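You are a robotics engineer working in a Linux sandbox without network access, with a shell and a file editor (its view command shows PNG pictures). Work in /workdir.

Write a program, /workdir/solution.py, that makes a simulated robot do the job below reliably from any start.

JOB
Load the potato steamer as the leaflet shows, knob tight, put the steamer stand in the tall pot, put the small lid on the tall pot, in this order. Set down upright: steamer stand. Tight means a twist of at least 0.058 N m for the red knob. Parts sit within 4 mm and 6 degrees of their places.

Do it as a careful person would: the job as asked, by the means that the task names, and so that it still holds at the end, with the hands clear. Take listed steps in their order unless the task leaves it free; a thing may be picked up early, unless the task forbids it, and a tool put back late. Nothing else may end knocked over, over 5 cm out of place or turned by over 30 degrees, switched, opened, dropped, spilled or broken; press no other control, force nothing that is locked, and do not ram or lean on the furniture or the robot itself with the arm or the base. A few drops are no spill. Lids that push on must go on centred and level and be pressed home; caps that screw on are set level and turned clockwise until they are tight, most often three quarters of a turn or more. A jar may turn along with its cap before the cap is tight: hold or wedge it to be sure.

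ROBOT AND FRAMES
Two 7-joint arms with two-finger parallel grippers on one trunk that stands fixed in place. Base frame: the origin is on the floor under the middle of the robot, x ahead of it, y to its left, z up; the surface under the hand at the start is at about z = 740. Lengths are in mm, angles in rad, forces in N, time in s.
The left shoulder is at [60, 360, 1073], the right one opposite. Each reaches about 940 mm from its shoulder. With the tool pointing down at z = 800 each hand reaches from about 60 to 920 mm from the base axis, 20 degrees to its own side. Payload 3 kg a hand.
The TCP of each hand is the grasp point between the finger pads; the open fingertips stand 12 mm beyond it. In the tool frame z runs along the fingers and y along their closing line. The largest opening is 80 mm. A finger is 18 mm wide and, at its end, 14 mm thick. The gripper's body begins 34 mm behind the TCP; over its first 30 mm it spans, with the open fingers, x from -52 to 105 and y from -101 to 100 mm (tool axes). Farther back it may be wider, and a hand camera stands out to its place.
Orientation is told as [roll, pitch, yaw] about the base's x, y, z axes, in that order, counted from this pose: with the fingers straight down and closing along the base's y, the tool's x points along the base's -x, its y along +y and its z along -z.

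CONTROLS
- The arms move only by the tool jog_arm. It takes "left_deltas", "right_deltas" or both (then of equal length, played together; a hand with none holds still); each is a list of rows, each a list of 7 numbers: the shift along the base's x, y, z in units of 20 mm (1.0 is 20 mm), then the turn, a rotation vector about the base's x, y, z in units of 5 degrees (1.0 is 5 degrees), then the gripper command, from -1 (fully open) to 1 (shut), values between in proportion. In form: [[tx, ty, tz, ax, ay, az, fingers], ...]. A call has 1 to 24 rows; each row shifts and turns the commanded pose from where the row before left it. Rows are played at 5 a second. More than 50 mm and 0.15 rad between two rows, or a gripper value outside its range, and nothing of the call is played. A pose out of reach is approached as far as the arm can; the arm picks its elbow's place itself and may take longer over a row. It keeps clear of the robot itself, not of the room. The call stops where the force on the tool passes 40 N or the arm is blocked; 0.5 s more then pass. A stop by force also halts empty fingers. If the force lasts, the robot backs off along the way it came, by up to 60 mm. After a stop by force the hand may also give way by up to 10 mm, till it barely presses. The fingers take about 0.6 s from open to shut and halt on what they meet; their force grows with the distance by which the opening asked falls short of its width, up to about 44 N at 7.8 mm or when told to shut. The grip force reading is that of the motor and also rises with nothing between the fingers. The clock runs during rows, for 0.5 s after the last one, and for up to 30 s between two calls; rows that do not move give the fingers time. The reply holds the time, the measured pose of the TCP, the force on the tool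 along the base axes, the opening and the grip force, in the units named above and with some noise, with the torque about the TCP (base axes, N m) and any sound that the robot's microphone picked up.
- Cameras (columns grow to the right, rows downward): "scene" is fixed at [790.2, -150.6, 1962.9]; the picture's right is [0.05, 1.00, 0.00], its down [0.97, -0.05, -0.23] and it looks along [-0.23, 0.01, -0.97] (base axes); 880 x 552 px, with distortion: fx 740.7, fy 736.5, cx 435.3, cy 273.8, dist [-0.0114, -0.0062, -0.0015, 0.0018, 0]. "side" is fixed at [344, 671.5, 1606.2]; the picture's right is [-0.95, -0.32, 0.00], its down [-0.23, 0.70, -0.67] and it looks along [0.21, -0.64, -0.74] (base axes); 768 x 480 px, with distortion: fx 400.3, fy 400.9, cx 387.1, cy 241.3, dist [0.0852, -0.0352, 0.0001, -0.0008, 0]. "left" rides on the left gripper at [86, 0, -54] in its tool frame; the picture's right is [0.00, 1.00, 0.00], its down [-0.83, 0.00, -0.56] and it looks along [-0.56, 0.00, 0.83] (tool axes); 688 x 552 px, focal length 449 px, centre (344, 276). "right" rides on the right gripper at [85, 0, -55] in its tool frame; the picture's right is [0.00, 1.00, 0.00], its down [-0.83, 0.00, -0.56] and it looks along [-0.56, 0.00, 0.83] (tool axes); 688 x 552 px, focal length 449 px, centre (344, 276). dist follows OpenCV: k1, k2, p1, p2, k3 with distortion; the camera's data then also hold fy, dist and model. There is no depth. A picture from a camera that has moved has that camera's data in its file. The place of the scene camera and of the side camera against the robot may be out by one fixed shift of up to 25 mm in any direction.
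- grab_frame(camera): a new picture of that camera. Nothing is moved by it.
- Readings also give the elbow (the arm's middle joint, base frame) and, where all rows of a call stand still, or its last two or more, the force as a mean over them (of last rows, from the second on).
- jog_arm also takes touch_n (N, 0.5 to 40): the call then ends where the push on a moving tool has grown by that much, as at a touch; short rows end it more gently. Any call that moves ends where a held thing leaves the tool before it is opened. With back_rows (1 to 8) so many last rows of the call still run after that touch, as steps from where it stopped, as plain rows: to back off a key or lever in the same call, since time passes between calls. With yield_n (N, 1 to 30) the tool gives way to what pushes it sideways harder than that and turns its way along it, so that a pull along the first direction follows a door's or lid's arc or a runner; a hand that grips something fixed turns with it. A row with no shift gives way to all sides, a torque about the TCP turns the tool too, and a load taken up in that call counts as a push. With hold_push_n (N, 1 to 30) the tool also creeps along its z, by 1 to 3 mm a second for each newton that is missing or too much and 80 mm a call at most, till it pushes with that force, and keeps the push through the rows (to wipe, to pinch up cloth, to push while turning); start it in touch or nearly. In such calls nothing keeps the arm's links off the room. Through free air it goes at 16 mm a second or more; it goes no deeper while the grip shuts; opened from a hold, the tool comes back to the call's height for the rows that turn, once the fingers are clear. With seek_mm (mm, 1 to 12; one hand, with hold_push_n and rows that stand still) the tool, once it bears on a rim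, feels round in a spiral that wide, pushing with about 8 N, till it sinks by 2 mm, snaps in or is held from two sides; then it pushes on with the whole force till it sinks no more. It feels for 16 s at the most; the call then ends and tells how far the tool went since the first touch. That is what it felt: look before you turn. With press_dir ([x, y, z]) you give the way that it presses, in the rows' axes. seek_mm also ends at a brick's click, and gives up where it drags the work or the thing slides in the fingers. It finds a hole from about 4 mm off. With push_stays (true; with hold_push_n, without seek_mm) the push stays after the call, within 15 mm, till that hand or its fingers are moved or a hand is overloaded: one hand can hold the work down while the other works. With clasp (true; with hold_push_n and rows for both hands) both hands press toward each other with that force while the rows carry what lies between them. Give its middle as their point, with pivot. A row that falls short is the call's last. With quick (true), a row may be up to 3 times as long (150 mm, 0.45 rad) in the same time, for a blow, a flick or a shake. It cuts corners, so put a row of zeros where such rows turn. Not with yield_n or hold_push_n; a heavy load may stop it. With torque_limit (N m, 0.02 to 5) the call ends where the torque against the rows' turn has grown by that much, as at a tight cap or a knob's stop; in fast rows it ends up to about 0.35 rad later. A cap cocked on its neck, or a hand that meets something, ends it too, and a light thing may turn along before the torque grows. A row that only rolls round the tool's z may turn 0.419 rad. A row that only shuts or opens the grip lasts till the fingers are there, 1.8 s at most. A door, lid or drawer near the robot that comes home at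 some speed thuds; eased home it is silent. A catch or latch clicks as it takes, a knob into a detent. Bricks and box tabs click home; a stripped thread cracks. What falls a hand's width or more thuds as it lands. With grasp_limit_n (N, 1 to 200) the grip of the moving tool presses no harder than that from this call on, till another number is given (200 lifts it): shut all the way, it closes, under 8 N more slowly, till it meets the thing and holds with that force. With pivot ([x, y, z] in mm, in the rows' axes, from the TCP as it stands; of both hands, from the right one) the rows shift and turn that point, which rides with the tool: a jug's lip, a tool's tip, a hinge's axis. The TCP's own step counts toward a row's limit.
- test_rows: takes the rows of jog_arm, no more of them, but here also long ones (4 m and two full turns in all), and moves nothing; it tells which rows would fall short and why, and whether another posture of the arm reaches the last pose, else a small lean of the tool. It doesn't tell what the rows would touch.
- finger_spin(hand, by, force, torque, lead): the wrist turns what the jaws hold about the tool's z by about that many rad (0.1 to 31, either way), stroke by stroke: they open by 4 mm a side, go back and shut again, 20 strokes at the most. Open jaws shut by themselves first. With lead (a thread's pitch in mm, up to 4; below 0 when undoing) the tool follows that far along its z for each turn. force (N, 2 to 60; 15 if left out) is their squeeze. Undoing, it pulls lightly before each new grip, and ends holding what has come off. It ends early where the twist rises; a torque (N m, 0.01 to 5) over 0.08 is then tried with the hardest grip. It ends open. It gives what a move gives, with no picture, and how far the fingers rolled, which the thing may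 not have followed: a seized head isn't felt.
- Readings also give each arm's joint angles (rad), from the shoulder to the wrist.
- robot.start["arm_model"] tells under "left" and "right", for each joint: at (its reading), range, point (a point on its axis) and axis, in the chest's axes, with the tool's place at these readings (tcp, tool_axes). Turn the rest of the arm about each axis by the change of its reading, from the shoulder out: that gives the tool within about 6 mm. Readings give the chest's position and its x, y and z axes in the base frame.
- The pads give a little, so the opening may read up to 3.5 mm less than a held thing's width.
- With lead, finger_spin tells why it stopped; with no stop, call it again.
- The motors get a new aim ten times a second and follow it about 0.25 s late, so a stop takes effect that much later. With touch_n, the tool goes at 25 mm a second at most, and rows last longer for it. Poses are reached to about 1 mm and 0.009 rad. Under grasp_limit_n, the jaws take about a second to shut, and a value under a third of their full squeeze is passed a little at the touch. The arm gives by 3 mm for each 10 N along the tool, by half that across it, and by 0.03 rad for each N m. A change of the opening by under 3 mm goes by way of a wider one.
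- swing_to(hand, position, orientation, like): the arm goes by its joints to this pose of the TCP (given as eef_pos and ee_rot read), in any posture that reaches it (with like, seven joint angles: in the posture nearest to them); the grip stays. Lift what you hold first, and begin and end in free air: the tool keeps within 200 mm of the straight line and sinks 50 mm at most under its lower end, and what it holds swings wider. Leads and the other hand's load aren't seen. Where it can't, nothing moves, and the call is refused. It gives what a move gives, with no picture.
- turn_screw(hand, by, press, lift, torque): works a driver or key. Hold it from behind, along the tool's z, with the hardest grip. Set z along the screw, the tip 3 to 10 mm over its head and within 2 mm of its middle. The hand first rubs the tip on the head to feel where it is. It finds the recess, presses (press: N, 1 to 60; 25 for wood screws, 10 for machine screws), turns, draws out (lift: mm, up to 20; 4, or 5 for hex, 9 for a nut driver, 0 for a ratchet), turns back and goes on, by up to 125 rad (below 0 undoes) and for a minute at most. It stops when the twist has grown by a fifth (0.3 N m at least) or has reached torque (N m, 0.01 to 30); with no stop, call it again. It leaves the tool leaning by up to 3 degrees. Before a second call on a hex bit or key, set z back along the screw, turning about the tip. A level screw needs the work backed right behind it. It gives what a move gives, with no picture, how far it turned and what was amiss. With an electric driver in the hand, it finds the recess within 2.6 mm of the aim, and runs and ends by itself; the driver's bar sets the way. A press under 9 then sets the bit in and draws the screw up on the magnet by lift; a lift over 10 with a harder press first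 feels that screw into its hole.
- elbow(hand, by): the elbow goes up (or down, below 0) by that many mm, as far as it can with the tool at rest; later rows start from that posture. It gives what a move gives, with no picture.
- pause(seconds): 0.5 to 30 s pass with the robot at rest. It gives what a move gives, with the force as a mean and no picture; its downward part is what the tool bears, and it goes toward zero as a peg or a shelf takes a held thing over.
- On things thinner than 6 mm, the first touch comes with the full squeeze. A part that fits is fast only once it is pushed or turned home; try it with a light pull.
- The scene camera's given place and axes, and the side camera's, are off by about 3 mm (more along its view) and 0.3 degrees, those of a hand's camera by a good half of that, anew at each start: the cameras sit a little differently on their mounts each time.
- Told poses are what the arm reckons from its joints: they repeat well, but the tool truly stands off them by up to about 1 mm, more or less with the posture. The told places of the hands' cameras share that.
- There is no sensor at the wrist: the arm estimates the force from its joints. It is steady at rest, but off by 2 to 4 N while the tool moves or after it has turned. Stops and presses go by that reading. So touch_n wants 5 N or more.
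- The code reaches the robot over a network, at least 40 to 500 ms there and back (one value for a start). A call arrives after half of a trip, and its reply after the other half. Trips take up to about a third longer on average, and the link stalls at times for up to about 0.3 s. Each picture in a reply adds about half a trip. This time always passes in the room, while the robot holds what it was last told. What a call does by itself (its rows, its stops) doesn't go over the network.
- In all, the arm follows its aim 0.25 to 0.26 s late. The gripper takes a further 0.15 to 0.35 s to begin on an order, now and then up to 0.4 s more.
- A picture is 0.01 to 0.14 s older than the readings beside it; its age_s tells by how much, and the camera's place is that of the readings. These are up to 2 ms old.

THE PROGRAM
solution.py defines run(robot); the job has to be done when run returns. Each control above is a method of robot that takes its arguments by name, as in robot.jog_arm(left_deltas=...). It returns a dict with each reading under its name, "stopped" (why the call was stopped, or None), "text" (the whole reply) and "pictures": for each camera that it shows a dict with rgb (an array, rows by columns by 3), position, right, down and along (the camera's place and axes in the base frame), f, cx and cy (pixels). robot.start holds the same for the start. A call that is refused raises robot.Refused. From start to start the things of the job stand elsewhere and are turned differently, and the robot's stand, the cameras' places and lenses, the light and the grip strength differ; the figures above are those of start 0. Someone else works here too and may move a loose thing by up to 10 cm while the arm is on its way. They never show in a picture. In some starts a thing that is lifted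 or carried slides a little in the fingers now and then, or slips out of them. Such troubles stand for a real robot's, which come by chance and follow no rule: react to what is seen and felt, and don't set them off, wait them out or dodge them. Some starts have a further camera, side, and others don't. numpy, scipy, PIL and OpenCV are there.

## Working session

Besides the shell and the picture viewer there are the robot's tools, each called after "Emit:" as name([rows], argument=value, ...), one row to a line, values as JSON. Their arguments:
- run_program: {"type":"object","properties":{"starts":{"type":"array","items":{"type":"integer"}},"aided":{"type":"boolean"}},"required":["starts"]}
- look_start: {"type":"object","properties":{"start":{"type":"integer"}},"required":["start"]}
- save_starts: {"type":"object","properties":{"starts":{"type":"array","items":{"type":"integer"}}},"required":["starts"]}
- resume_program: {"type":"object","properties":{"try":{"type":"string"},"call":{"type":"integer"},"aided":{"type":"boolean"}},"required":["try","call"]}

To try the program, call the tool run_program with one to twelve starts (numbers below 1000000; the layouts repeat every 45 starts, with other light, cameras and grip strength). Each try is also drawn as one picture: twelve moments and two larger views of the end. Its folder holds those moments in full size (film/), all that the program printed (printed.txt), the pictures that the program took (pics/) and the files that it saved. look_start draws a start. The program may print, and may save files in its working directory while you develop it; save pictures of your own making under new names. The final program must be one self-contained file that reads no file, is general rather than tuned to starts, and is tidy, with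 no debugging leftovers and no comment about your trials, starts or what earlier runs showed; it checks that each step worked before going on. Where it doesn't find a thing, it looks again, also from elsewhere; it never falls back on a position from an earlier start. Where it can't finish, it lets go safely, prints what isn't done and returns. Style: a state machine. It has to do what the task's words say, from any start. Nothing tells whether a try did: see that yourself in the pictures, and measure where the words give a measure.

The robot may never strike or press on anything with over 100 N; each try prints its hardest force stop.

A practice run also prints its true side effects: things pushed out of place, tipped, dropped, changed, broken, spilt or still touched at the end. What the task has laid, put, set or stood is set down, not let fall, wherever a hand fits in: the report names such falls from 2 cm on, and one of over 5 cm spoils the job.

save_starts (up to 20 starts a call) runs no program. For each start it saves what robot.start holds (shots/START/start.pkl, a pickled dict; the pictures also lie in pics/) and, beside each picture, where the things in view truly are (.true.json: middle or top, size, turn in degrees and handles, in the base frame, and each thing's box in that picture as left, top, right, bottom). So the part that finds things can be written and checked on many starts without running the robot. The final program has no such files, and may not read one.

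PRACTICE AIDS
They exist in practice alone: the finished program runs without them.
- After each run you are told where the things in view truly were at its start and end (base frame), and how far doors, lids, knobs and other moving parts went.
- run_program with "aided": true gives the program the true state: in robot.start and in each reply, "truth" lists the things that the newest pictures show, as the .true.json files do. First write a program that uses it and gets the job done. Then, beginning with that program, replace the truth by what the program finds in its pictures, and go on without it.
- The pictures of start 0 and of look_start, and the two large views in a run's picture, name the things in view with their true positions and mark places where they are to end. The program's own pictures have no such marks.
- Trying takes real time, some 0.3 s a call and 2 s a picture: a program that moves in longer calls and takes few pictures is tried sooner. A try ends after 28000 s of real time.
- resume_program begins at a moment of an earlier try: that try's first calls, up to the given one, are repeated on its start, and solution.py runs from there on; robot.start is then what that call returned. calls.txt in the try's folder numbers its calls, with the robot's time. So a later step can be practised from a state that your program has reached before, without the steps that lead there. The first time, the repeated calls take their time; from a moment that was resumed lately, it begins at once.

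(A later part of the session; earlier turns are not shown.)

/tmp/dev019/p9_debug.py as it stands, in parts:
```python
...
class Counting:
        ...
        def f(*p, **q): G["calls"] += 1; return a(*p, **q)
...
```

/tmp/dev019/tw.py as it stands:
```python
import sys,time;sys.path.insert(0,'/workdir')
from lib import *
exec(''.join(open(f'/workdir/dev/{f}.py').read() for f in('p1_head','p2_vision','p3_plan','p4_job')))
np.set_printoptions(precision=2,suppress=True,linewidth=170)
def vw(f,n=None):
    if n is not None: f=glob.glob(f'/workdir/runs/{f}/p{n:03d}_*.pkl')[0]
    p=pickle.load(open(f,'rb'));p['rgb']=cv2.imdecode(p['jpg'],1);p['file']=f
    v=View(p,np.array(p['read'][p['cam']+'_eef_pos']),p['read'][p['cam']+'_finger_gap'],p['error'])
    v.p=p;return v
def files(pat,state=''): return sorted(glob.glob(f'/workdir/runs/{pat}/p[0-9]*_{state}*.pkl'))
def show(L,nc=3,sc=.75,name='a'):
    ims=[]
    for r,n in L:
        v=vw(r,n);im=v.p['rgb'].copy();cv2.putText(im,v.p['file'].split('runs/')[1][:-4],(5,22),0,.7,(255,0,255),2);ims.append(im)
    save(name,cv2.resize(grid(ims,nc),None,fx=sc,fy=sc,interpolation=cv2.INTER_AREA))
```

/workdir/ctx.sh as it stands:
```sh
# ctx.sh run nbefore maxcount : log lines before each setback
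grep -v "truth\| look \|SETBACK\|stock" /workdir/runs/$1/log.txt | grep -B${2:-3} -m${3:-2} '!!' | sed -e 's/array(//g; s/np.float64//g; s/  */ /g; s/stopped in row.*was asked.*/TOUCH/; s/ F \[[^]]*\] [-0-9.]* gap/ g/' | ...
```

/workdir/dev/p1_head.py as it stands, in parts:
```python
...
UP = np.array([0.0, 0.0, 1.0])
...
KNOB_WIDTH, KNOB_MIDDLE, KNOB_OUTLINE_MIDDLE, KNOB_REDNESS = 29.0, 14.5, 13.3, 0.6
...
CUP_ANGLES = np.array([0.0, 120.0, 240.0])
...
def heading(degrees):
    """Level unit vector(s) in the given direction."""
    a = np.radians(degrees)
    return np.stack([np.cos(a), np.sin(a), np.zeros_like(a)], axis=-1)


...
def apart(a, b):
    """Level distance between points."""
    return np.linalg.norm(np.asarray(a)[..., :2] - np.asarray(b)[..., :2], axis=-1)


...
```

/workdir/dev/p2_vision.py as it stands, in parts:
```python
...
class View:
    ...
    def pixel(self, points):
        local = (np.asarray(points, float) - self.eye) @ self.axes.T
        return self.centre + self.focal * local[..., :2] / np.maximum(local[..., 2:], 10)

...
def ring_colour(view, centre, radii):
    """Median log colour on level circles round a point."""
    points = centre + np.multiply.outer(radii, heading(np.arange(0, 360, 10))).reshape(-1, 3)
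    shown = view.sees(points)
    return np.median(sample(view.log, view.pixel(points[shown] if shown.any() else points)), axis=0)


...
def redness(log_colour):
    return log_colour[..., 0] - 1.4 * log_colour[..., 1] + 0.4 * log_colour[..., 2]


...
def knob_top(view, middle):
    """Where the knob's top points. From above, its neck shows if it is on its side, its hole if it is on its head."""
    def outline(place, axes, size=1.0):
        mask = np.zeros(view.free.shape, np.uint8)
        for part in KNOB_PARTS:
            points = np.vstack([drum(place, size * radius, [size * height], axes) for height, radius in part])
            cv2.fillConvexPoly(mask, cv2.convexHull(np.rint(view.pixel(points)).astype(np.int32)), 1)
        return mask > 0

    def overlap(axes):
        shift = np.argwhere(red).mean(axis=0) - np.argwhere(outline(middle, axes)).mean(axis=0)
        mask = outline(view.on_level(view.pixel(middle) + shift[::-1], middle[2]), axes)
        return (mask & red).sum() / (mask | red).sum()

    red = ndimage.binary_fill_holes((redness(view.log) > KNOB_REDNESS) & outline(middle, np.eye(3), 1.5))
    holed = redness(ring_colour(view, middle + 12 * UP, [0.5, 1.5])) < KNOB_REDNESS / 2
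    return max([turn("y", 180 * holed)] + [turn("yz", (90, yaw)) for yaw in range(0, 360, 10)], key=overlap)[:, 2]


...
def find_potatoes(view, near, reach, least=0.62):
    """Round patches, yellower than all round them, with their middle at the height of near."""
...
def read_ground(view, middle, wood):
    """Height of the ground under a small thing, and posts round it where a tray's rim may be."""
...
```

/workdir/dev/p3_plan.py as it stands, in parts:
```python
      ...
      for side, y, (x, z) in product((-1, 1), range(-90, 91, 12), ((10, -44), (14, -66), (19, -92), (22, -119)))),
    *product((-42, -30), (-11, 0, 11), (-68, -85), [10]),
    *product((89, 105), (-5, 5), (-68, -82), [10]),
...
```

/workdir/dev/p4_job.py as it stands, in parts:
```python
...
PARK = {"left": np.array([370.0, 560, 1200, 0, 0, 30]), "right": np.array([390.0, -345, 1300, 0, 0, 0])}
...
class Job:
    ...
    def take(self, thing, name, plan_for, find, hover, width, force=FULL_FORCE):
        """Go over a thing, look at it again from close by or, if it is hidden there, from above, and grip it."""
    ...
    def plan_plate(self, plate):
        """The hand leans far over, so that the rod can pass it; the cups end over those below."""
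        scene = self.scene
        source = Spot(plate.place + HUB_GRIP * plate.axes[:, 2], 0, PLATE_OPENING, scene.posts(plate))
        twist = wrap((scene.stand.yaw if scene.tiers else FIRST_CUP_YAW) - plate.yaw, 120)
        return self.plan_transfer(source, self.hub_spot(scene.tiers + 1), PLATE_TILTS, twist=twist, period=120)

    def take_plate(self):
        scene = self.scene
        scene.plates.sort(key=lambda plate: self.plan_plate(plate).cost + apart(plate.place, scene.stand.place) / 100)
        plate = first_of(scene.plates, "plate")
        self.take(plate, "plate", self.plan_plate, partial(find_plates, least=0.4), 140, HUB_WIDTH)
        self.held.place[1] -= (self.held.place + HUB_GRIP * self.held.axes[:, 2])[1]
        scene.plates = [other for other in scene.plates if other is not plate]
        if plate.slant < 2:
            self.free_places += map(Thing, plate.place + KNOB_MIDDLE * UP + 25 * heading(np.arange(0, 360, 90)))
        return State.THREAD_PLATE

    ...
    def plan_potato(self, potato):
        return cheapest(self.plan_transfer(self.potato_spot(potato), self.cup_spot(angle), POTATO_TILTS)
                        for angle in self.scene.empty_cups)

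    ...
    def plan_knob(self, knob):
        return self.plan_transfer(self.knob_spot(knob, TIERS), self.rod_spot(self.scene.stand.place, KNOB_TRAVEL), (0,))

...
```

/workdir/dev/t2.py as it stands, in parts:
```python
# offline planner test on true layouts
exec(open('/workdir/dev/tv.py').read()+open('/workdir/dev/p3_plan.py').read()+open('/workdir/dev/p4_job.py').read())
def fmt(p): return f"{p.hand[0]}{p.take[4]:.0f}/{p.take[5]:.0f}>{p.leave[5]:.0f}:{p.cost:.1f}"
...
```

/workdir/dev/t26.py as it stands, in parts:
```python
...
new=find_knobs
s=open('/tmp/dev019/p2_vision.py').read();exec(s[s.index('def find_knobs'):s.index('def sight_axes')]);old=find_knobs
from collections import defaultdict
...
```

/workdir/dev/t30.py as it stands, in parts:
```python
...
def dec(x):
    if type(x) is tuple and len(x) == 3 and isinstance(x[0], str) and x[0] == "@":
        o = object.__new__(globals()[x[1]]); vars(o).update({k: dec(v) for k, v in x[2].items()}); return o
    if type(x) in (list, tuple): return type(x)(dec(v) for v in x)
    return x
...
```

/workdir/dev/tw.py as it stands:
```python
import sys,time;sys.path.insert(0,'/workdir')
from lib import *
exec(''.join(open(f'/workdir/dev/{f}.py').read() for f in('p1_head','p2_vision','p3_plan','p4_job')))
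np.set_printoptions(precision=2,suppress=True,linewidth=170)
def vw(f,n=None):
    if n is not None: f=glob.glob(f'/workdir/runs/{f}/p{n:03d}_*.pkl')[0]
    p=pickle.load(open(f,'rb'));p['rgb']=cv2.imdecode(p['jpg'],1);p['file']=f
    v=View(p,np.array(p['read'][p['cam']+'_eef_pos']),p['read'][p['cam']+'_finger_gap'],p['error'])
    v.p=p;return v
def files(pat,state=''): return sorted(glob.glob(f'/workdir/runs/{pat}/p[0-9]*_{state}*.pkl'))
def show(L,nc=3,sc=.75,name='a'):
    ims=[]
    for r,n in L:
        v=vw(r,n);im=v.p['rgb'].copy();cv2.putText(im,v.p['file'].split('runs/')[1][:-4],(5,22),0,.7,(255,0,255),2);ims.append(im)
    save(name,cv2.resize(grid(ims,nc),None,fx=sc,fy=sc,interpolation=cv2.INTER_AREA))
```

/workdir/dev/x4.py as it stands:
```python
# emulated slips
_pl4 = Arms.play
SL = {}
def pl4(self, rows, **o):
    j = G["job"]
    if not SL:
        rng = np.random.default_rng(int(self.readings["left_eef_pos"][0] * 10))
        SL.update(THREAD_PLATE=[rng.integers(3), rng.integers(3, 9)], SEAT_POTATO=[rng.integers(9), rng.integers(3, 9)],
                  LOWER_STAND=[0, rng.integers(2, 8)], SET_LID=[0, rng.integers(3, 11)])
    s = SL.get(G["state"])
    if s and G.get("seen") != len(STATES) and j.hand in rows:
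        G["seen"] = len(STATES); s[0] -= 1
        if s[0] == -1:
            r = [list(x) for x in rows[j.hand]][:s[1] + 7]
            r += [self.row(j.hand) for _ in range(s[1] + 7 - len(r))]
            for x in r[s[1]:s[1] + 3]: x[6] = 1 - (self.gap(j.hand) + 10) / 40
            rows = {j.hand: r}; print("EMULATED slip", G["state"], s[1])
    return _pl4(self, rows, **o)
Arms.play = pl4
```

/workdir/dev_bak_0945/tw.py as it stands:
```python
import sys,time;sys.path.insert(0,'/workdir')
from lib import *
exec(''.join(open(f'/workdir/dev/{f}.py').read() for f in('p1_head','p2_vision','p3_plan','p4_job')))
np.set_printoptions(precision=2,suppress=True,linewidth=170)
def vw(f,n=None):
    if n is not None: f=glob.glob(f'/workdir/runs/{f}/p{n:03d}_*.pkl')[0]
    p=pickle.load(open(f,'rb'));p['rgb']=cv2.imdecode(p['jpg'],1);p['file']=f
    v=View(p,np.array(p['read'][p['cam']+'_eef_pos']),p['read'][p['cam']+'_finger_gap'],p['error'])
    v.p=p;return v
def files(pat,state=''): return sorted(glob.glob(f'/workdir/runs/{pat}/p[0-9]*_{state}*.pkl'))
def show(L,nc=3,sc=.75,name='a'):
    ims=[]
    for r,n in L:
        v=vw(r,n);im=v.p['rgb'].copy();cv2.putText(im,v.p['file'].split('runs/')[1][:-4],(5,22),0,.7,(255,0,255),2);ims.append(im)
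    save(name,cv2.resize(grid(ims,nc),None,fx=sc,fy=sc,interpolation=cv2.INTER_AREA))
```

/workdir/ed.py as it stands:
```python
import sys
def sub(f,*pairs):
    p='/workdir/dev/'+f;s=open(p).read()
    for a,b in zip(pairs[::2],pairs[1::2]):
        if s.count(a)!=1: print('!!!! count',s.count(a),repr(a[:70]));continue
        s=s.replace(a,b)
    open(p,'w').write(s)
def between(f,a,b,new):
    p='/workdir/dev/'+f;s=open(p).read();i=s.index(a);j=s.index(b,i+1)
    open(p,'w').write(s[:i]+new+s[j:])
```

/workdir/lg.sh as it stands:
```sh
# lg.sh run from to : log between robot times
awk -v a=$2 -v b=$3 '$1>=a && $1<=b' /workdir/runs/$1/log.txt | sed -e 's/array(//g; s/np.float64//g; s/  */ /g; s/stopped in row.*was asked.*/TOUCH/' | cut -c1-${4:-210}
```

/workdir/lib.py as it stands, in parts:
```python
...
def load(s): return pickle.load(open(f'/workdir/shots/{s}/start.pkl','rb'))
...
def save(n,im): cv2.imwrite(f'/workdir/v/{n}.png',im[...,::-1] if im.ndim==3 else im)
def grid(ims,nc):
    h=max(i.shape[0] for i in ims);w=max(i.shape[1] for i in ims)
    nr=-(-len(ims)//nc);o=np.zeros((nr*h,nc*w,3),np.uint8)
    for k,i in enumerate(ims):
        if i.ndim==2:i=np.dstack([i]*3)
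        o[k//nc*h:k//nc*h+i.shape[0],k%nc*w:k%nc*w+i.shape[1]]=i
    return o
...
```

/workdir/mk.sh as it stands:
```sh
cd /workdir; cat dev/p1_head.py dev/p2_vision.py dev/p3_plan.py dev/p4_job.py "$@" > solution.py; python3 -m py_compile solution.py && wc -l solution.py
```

View /workdir/v/a.png

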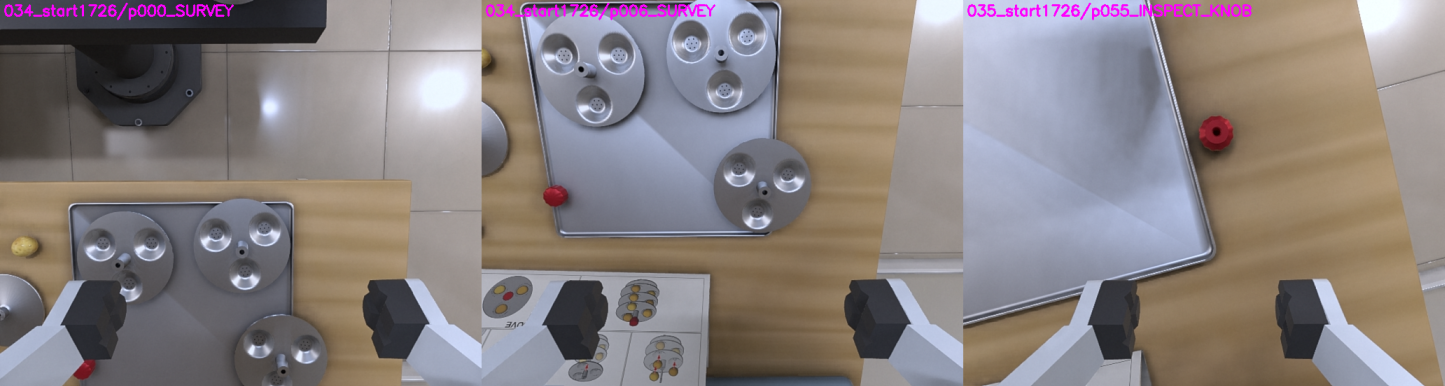

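```bash
cd /workdir && python3 - <<'E'
from ed import *
sub('p4_job.py', '25 * heading(np.arange(0, 360, 90)))', '18 * heading(plate.yaw + CUP_ANGLES))')
sub('p2_vision.py', '''    holed = redness(ring_colour(view, middle + 12 * UP, [0.5, 1.5])) < KNOB_REDNESS / 2
''', '''    holed = ring_colour(view, middle + 12 * UP, [6])[0] - ring_colour(view, middle + 12 * UP, [1])[0] > 0.6
''')
E
sh ctx.sh 034_start1956 6 3; echo; sh ctx.sh 034_start2002 6 3; grep -B12 '!! the fingers met' runs/034_start1956/log.txt runs/034_start2002/log.txt | grep look
```

```text
 159.8 == TAKE_POTATO (1, 7, False, False)
 163.7 move r 11 [ 398.4 -186. 955.3 0. 24.9 59.9] g 50.4 0.0 [ 36 -6 -3 142 -13 67 -20] 
 164.9 move r 3 [ 399.3 -184.4 833.4 0.2 25.1 59.9] g 50.4 0.1 [ 39 11 -7 144 -14 49 -17] 
 166.0 find_potatoes [ 397. -187.9 756. ] [([ 396.7, -187.4, 756. ]), 0.87, (0.0), (0.0), 'err', [0.7, 0.6]))]
 167.4 move r 2 [ 397.9 -185.6 786. 0.1 25.1 59.9] g 50.4 0.0 [ 38 18 -7 143 -14 42 -16] 
 169.2 feel r 5 [ 398.7 -184.6 767.5 0.2 25. 60. ] g 50.2 0.1 [ 38 22 -6 142 -14 39 -16] TOUCH
 169.2 !! the fingers met something beside the potato

 326.6 move l 17 [557.9 -31.4 956.4 0.1 -0.2 30. ] g 49.6 0.0 [ 4 27 38 106 -20 54 81] 
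 330.1 move l 3 [557.8 -32.6 834.1 -0.2 -0.1 30.1] g 49.6 0.1 [ 29 34 10 108 -9 38 74] 
 331.3 find_potatoes [557.7 -32.5 756. ] [([553.5, -33.6, 756. ]), 0.82, (0.0), (0.0), 'err', [-2.5, -1.6]))]
 333.1 move l 1 [554. -32.8 830.9 -0.2 -0.1 29.6] g 49.6 0.1 [ 29 34 10 109 -9 38 74] 
 334.1 move l 2 [555.7 -33. 784.2 0.3 0.3 30.2] g 49.6 0.0 [ 30 40 9 107 -10 35 75] 
 336.0 feel l 5 [554.8 -33.2 767.2 -0.2 -0.4 30.2] g 49.6 0.1 [ 31 42 8 107 -10 32 75] TOUCH
 336.0 !! the fingers met something beside the potato
--
 396.6 move l 8 [553.6 -32.7 955.4 -0.1 -0.1 0. ] g 49.6 0.0 [ 38 21 1 107 0 51 39] 
 397.8 move l 3 [554.3 -32.7 834.2 -0.2 0.1 0.1] g 49.6 0.0 [ 39 33 -1 109 1 38 38] 
 398.9 find_potatoes [554. -32.8 756. ] [([553.4, -32.1, 756. ]), 0.82, (0.0), (0.0), 'err', [-2.6, -0.1]))]
 400.4 move l 1 [554.5 -32.7 831.4 -0.1 0.1 0.1] g 49.6 0.1 [ 39 33 -1 109 1 38 38] 
 401.4 move l 2 [554.2 -31.4 783.8 0.1 -0.3 0.1] g 49.6 0.1 [ 39 39 -1 108 0 33 38] 
 403.4 feel l 5 [555.7 -32.5 766.8 -0.1 -0.4 0.1] g 49.6 0.0 [ 39 41 -1 107 1 31 38] TOUCH
 403.4 !! the fingers met something beside the potato
runs/034_start1956/log.txt- 159.8 look 19 right
runs/034_start1956/log.txt- 166.0 look 20 right
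runs/034_start2002/log.txt- 331.3 look 32 left
runs/034_start2002/log.txt- 398.9 look 42 left
```

```bash
cd /workdir && cat > dev/t43.py <<'E'
exec(open('dev/tw.py').read())
ims=[]
for r,n,p in (('034_start1956',20,(397,-188,754)),('034_start2002',32,(556,-32,754)),('034_start2002',42,(556,-32,754))):
    v=vw(r,n); k=find_potatoes(v,np.array(p,float),20,.45)[0]; g,rims=read_ground(v,k.place,v.p['wood']); print(g,len(rims),v.p['wood'],[t for t in v.p['truth'] if apart(t['centre'],p)<20])
    im=v.rgb.copy()
    for x,y,_,z,_ in rims: cv2.circle(im,tuple(map(int,v.pixel((x,y,z)))),2,(255,0,255),-1)
    cv2.circle(im,tuple(map(int,v.pixel(k.place))),2,(0,0,255),-1)
    ims.append(im)
save('a',cv2.resize(grid(ims,3),None,fx=.75,fy=.75,interpolation=cv2.INTER_AREA))
E
python3 dev/t43.py
```

```text
744.0 51 0.39333333333333337 [{'name': 'scrubbed potato', 'centre': [396.0, -188.0, 758.0], 'size': [34.0, 30.0, 28.0], 'yaw': 86.0, 'tilt': 0, 'foot_top_z': [744.0, 772.0]}]
740.0 0 0.3266666666666666 [{'name': 'scrubbed potato', 'centre': [556.0, -32.0, 754.0], 'size': [34.0, 30.0, 28.0], 'yaw': -9.0, 'tilt': 0, 'foot_top_z': [740.0, 768.0]}]
740.0 0 0.3266666666666666 [{'name': 'scrubbed potato', 'centre': [556.0, -32.0, 754.0], 'size': [34.0, 30.0, 28.0], 'yaw': -9.0, 'tilt': 0, 'foot_top_z': [740.0, 768.0]}]
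```

View /workdir/v/a.png

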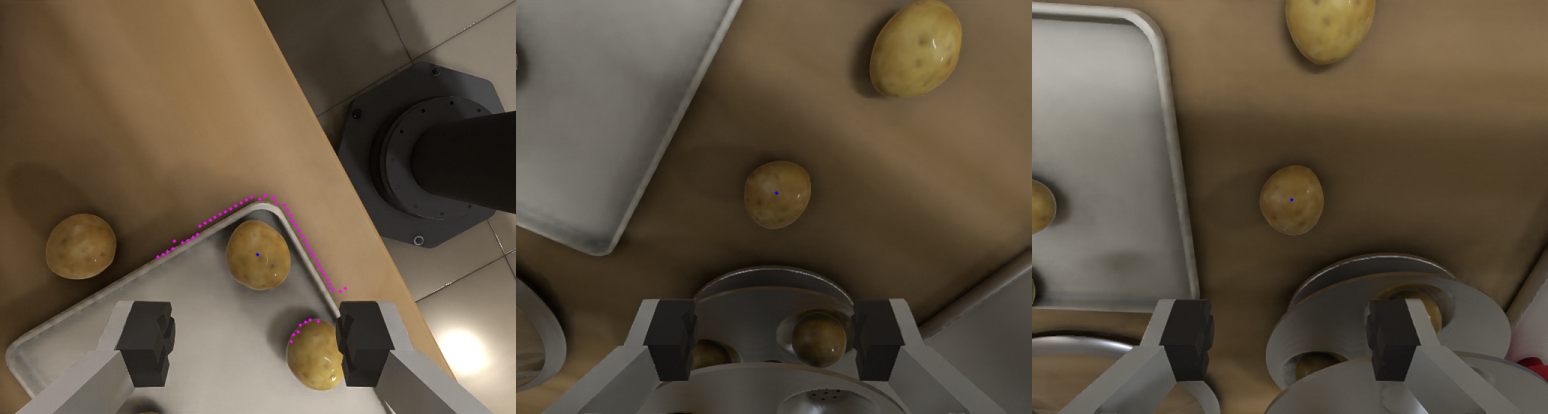

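```bash
cd /workdir && sh lg.sh 034_start2002 333 337 200;  sh lg.sh 034_start2002 402 404 200; grep "==" runs/034_start2002/log.txt | awk '$1>300 && $1<720' | tr '\n' ' ' | sed 's/False//g; s/  */ /g'; echo; grep " plan " runs/034_start2002/log.txt | sed -e 's/array(//g; s/np.float64//g; s/  */ /g' | cut -c1-130; grep " plan " runs/034_start1956/log.txt | grep "take=array(\[ 39" | sed -e 's/array(//g; s/np.float64//g; s/  */ /g' | cut -c1-130
```

```text
 333.1 move l 1 [554. -32.8 830.9 -0.2 -0.1 29.6] F [1.9, 2.6, 1.3] 0.45 gap 49.6 0.1 [ 29 34 10 109 -9 38 74] 
 334.1 move l 2 [555.7 -33. 784.2 0.3 0.3 30.2] F [2.2, 1.7, 1.6] 0.44 gap 49.6 0.0 [ 30 40 9 107 -10 35 75] 
 336.0 feel l 5 [554.8 -33.2 767.2 -0.2 -0.4 30.2] F [0.2, 0.1, 1.7] 0.21 gap 49.6 0.1 [ 31 42 8 107 -10 32 75] TOUCH
 336.0 !! the fingers met something beside the potato
 336.0 SETBACK
 336.0 == RECOVER (2, 5, False, False)
 403.4 feel l 5 [555.7 -32.5 766.8 -0.1 -0.4 0.1] F [2.3, -0.8, 1.5] 0.08 gap 49.6 0.0 [ 39 41 -1 107 1 31 38] TOUCH
 403.4 !! the fingers met something beside the potato
 403.4 SETBACK
 403.4 == RECOVER (2, 5, False, False)
 300.7 == SEAT_POTATO (2, 6, , ) 313.6 == INSPECT_STAND (2, 5, , ) 316.2 == TAKE_POTATO (2, 5, , ) 336.0 == RECOVER (2, 5, , ) 344.2 == SURVEY (2, 5, , ) 368.5 == INSPECT_STAND (2, 5, , ) 392.8 == TAKE_POTATO (2, 5, , ) 403.4 == RECOVER (2, 5, , ) 413.2 == SURVEY (2, 5, , ) 437.1 == INSPECT_STAND (2, 5, , ) 461.2 == TAKE_POTATO (2, 5, , ) 476.7 == SEAT_POTATO (2, 5, , ) 491.1 == INSPECT_STAND (2, 4, , ) 493.9 == TAKE_POTATO (2, 4, , ) 519.5 == SEAT_POTATO (2, 4, , ) 533.3 == INSPECT_STAND (2, 3, , ) 536.0 == TAKE_PLATE (2, 3, , ) 551.9 == THREAD_PLATE (2, 3, , ) 566.5 == INSPECT_STAND (3, 3, , ) 569.1 == TAKE_POTATO (3, 3, , ) 586.4 == SEAT_POTATO (3, 3, , )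 598.1 == INSPECT_STAND (3, 2, , ) 601.6 == TAKE_POTATO (3, 2, , ) 618.6 == SEAT_POTATO (3, 2, , ) 630.9 == INSPECT_STAND (3, 1, , ) 633.2 == TAKE_POTATO (3, 1, , ) 651.3 == SEAT_POTATO (3, 1, , ) 663.2 == INSPECT_STAND (3, 0, , ) 666.0 == TAKE_KNOB (3, 0, , ) 678.6 == SET_KNOB (3, 0, , ) 692.8 == TIGHTEN_KNOB (3, 0, , ) 
 75.1 plan Plan(cost=(-0.254630074166372), hand='left', take=[566.6, 201.9, 781.5, 0. , 45. , 0. ]), leave=[657.9, 22.9, 798. , 0.
 120.3 plan Plan(cost=(2.5392168713767234), hand='left', take=[ 783.1, 42.3, 760.8, 0. , 25. , -160. ]), leave=[ 680.6, -15.9, 789
 156.5 plan Plan(cost=(1.624214963910928), hand='right', take=[762.7, -15.9, 761.2, 0. , 15. , 170. ]), leave=[615.6, 22.8, 788.4,
 225.7 plan Plan(cost=(0.26295819523037295), hand='left', take=[519. , 65.2, 761.2, 0. , 15. , 0. ]), leave=[691.6, 56.3, 788.4, 0
 255.8 plan Plan(cost=(-0.12179996840707286), hand='left', take=[733.8, 366. , 780.9, 0. , 45. , -70. ]), leave=[ 659.3, 24. , 840
 300.7 plan Plan(cost=(0.47894795753952224), hand='right', take=[ 472.1, -365.2, 761.2, 0. , 15. , -20. ]), leave=[677.3, -16.1, 8
 476.7 plan Plan(cost=(0.5879908494526835), hand='left', take=[ 556.3, -33.4, 761.2, 0. , 15. , -110. ]), leave=[688.9, 57.5, 830.
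 519.5 plan Plan(cost=(0.2877368697797558), hand='right', take=[ 619.9, -199.6, 765.2, 0. , 15. , 0. ]), leave=[615.8, 32.5, 830.4
 551.9 plan Plan(cost=(-0.30542074917933426), hand='left', take=[538.5, 397.8, 782.1, 0. , 45. , 10. ]), leave=[661.4, 23.2, 882. 
 586.4 plan Plan(cost=(0.1091096774821482), hand='right', take=[ 559.4, -165.4, 765.2, 0. , 15. , 0. ]), leave=[619.1, 29.8, 872.4
 618.6 plan Plan(cost=(1.0817613634770051), hand='right', take=[ 495.3, -214.6, 764.8, 0. , 25. , 20. ]), leave=[678.6, -17.2, 873
 651.3 plan Plan(cost=(0.1592712886318134), hand='left', take=[476.9, -19.6, 761.2, 0. , 15. , 0. ]), leave=[688.4, 60.1, 872.4, 0
 678.6 plan Plan(cost=(-0.19946567564649378), hand='left', take=[714.3, 150.4, 766. , 0. , 0. , -80. ]), leave=[659.4, 23.9, 914. 
 886.0 plan Plan(cost=(-0.3518598841729795), hand='right', take=[667.5, 17.8, 905. , 0. , 0. , 0. ]), leave=[ 696.7, -459.1, 909. 
 963.3 plan Plan(cost=(-0.36510368471050986), hand='right', take=[ 769.8, -191.1, 801.1, 0. , 0. , 0. ]), leave=[ 696.6, -458.8, 9
 247.2 plan Plan(cost=(2.6628729660654846), hand='left', take=[ 396.5, -187.9, 765.2, 0. , 15. , -20. ]), leave=[574.3, 102.3, 788
 370.6 plan Plan(cost=(0.6725100461321192), hand='right', take=[ 398.2, -117. , 764.1, 0. , 35. , 0. ]), leave=[507.4, 62. , 831.5
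```

```bash
cd /workdir && cat > dev/t44.py <<'E'
exec(open('dev/t41.py').read())
OLD=HAND_BALLS; NEW=np.vstack([OLD,list(product((-42,-30),(-11,0,11),[-53],[10]))])
for r in sorted(os.listdir('runs')):
    if not r.startswith(('034','032')): continue
    SS=list(map(pickle.loads,pickle.load(open(f'runs/{r}/states.pkl','rb')))); out=[]
    for S,N in zip(SS,SS[1:]):
        if N['state'] not in('SEAT_POTATO','THREAD_PLATE','SET_KNOB','RECOVER') or not S['state'].startswith('TAKE'): continue
        j=object.__new__(Job); vars(j).update({k:dec(v) for k,v in S['job'].items()}); j.arms=type('A',(),{'pose':lambda s,h:PARK[h]})(); j.scene.knob_set=False
        p=dec(N['job']['plan']); s=j.scene
        if S['state']=='TAKE_POTATO': f=lambda:j.plan_potato(min(s.potatoes,key=lambda t:apart(t.place,p.take)))
        elif S['state']=='TAKE_PLATE': f=lambda:j.plan_plate(min(s.plates,key=lambda t:apart(t.place,p.take)))
        elif S['state']=='TAKE_KNOB': f=lambda:j.plan_knob(s.knob)
        else: continue
        try:
            HAND_BALLS=OLD; a=f(); HAND_BALLS=NEW; b=f()
        except Exception as e: continue
        if b.cost-a.cost>.7 or N['state']=='RECOVER': out.append((S['state'][5:8],N['state'][:3],round(float(a.cost),1),round(float(b.cost),1),a.take[4:].tolist(),b.take[4:].tolist()))
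    print(r,out)
E
python3 dev/t44.py
```

```text
032_start1137 []
032_start1353 [('POT', 'REC', 0.8, 0.8, [15.0, -10.0], [15.0, -10.0]), ('POT', 'REC', 1.4, 1.4, [0.0, 10.0], [0.0, 10.0]), ('POT', 'REC', 1.7, 1.7, [15.0, 10.0], [15.0, 10.0]), ('POT', 'REC', 1.9, 1.9, [0.0, 190.0], [0.0, 190.0]), ('POT', 'REC', 2.6, 2.6, [25.0, 10.0], [25.0, 10.0])]
032_start1402 [('POT', 'REC', 5.0, 5.0, [-22.0, -40.0], [-22.0, -40.0]), ('POT', 'REC', 6.0, 6.1, [-22.0, 10.0], [-22.0, 10.0])]
032_start1454 []
032_start1512 []
032_start1545 []
032_start947 [('POT', 'SEA', 0.6, 1.4, [15.0, 20.0], [0.0, 20.0]), ('POT', 'SEA', 0.6, 1.5, [15.0, 10.0], [0.0, 20.0])]
034_start1626 []
034_start1680 []
034_start1726 []
034_start1772 []
034_start1818 [('PLA', 'REC', 0.2, 0.2, [45.0, -10.0], [45.0, -10.0])]
034_start1864 []
034_start1910 []
034_start1956 [('POT', 'REC', 1.0, 1.0, [25.0, 50.0], [25.0, 50.0])]
034_start2002 [('POT', 'REC', 0.9, 0.9, [0.0, 30.0], [15.0, -110.0]), ('POT', 'REC', 0.9, 0.9, [0.0, 0.0], [15.0, -110.0])]
034_start2049 []
```

```bash
cd /workdir && python3 - <<'E'
from ed import *
sub('p3_plan.py', '(-11, 0, 11), (-68, -85), [10])', '(-11, 0, 11), (-53, -68, -85), [10])')
E
sed -e 's/SL.update(THREAD_PLATE.*/SL.update(SET_KNOB=[0, rng.integers(3, 7)])/' -e '/LOWER_STAND=/d' dev/x4.py > dev/x9.py; sh mk.sh dev/p9_debug.py dev/x9.py; df -h /workdir | tail -1
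```

```text
1866 solution.py
/dev/vda        252G  7.5G   74G  10% /
```

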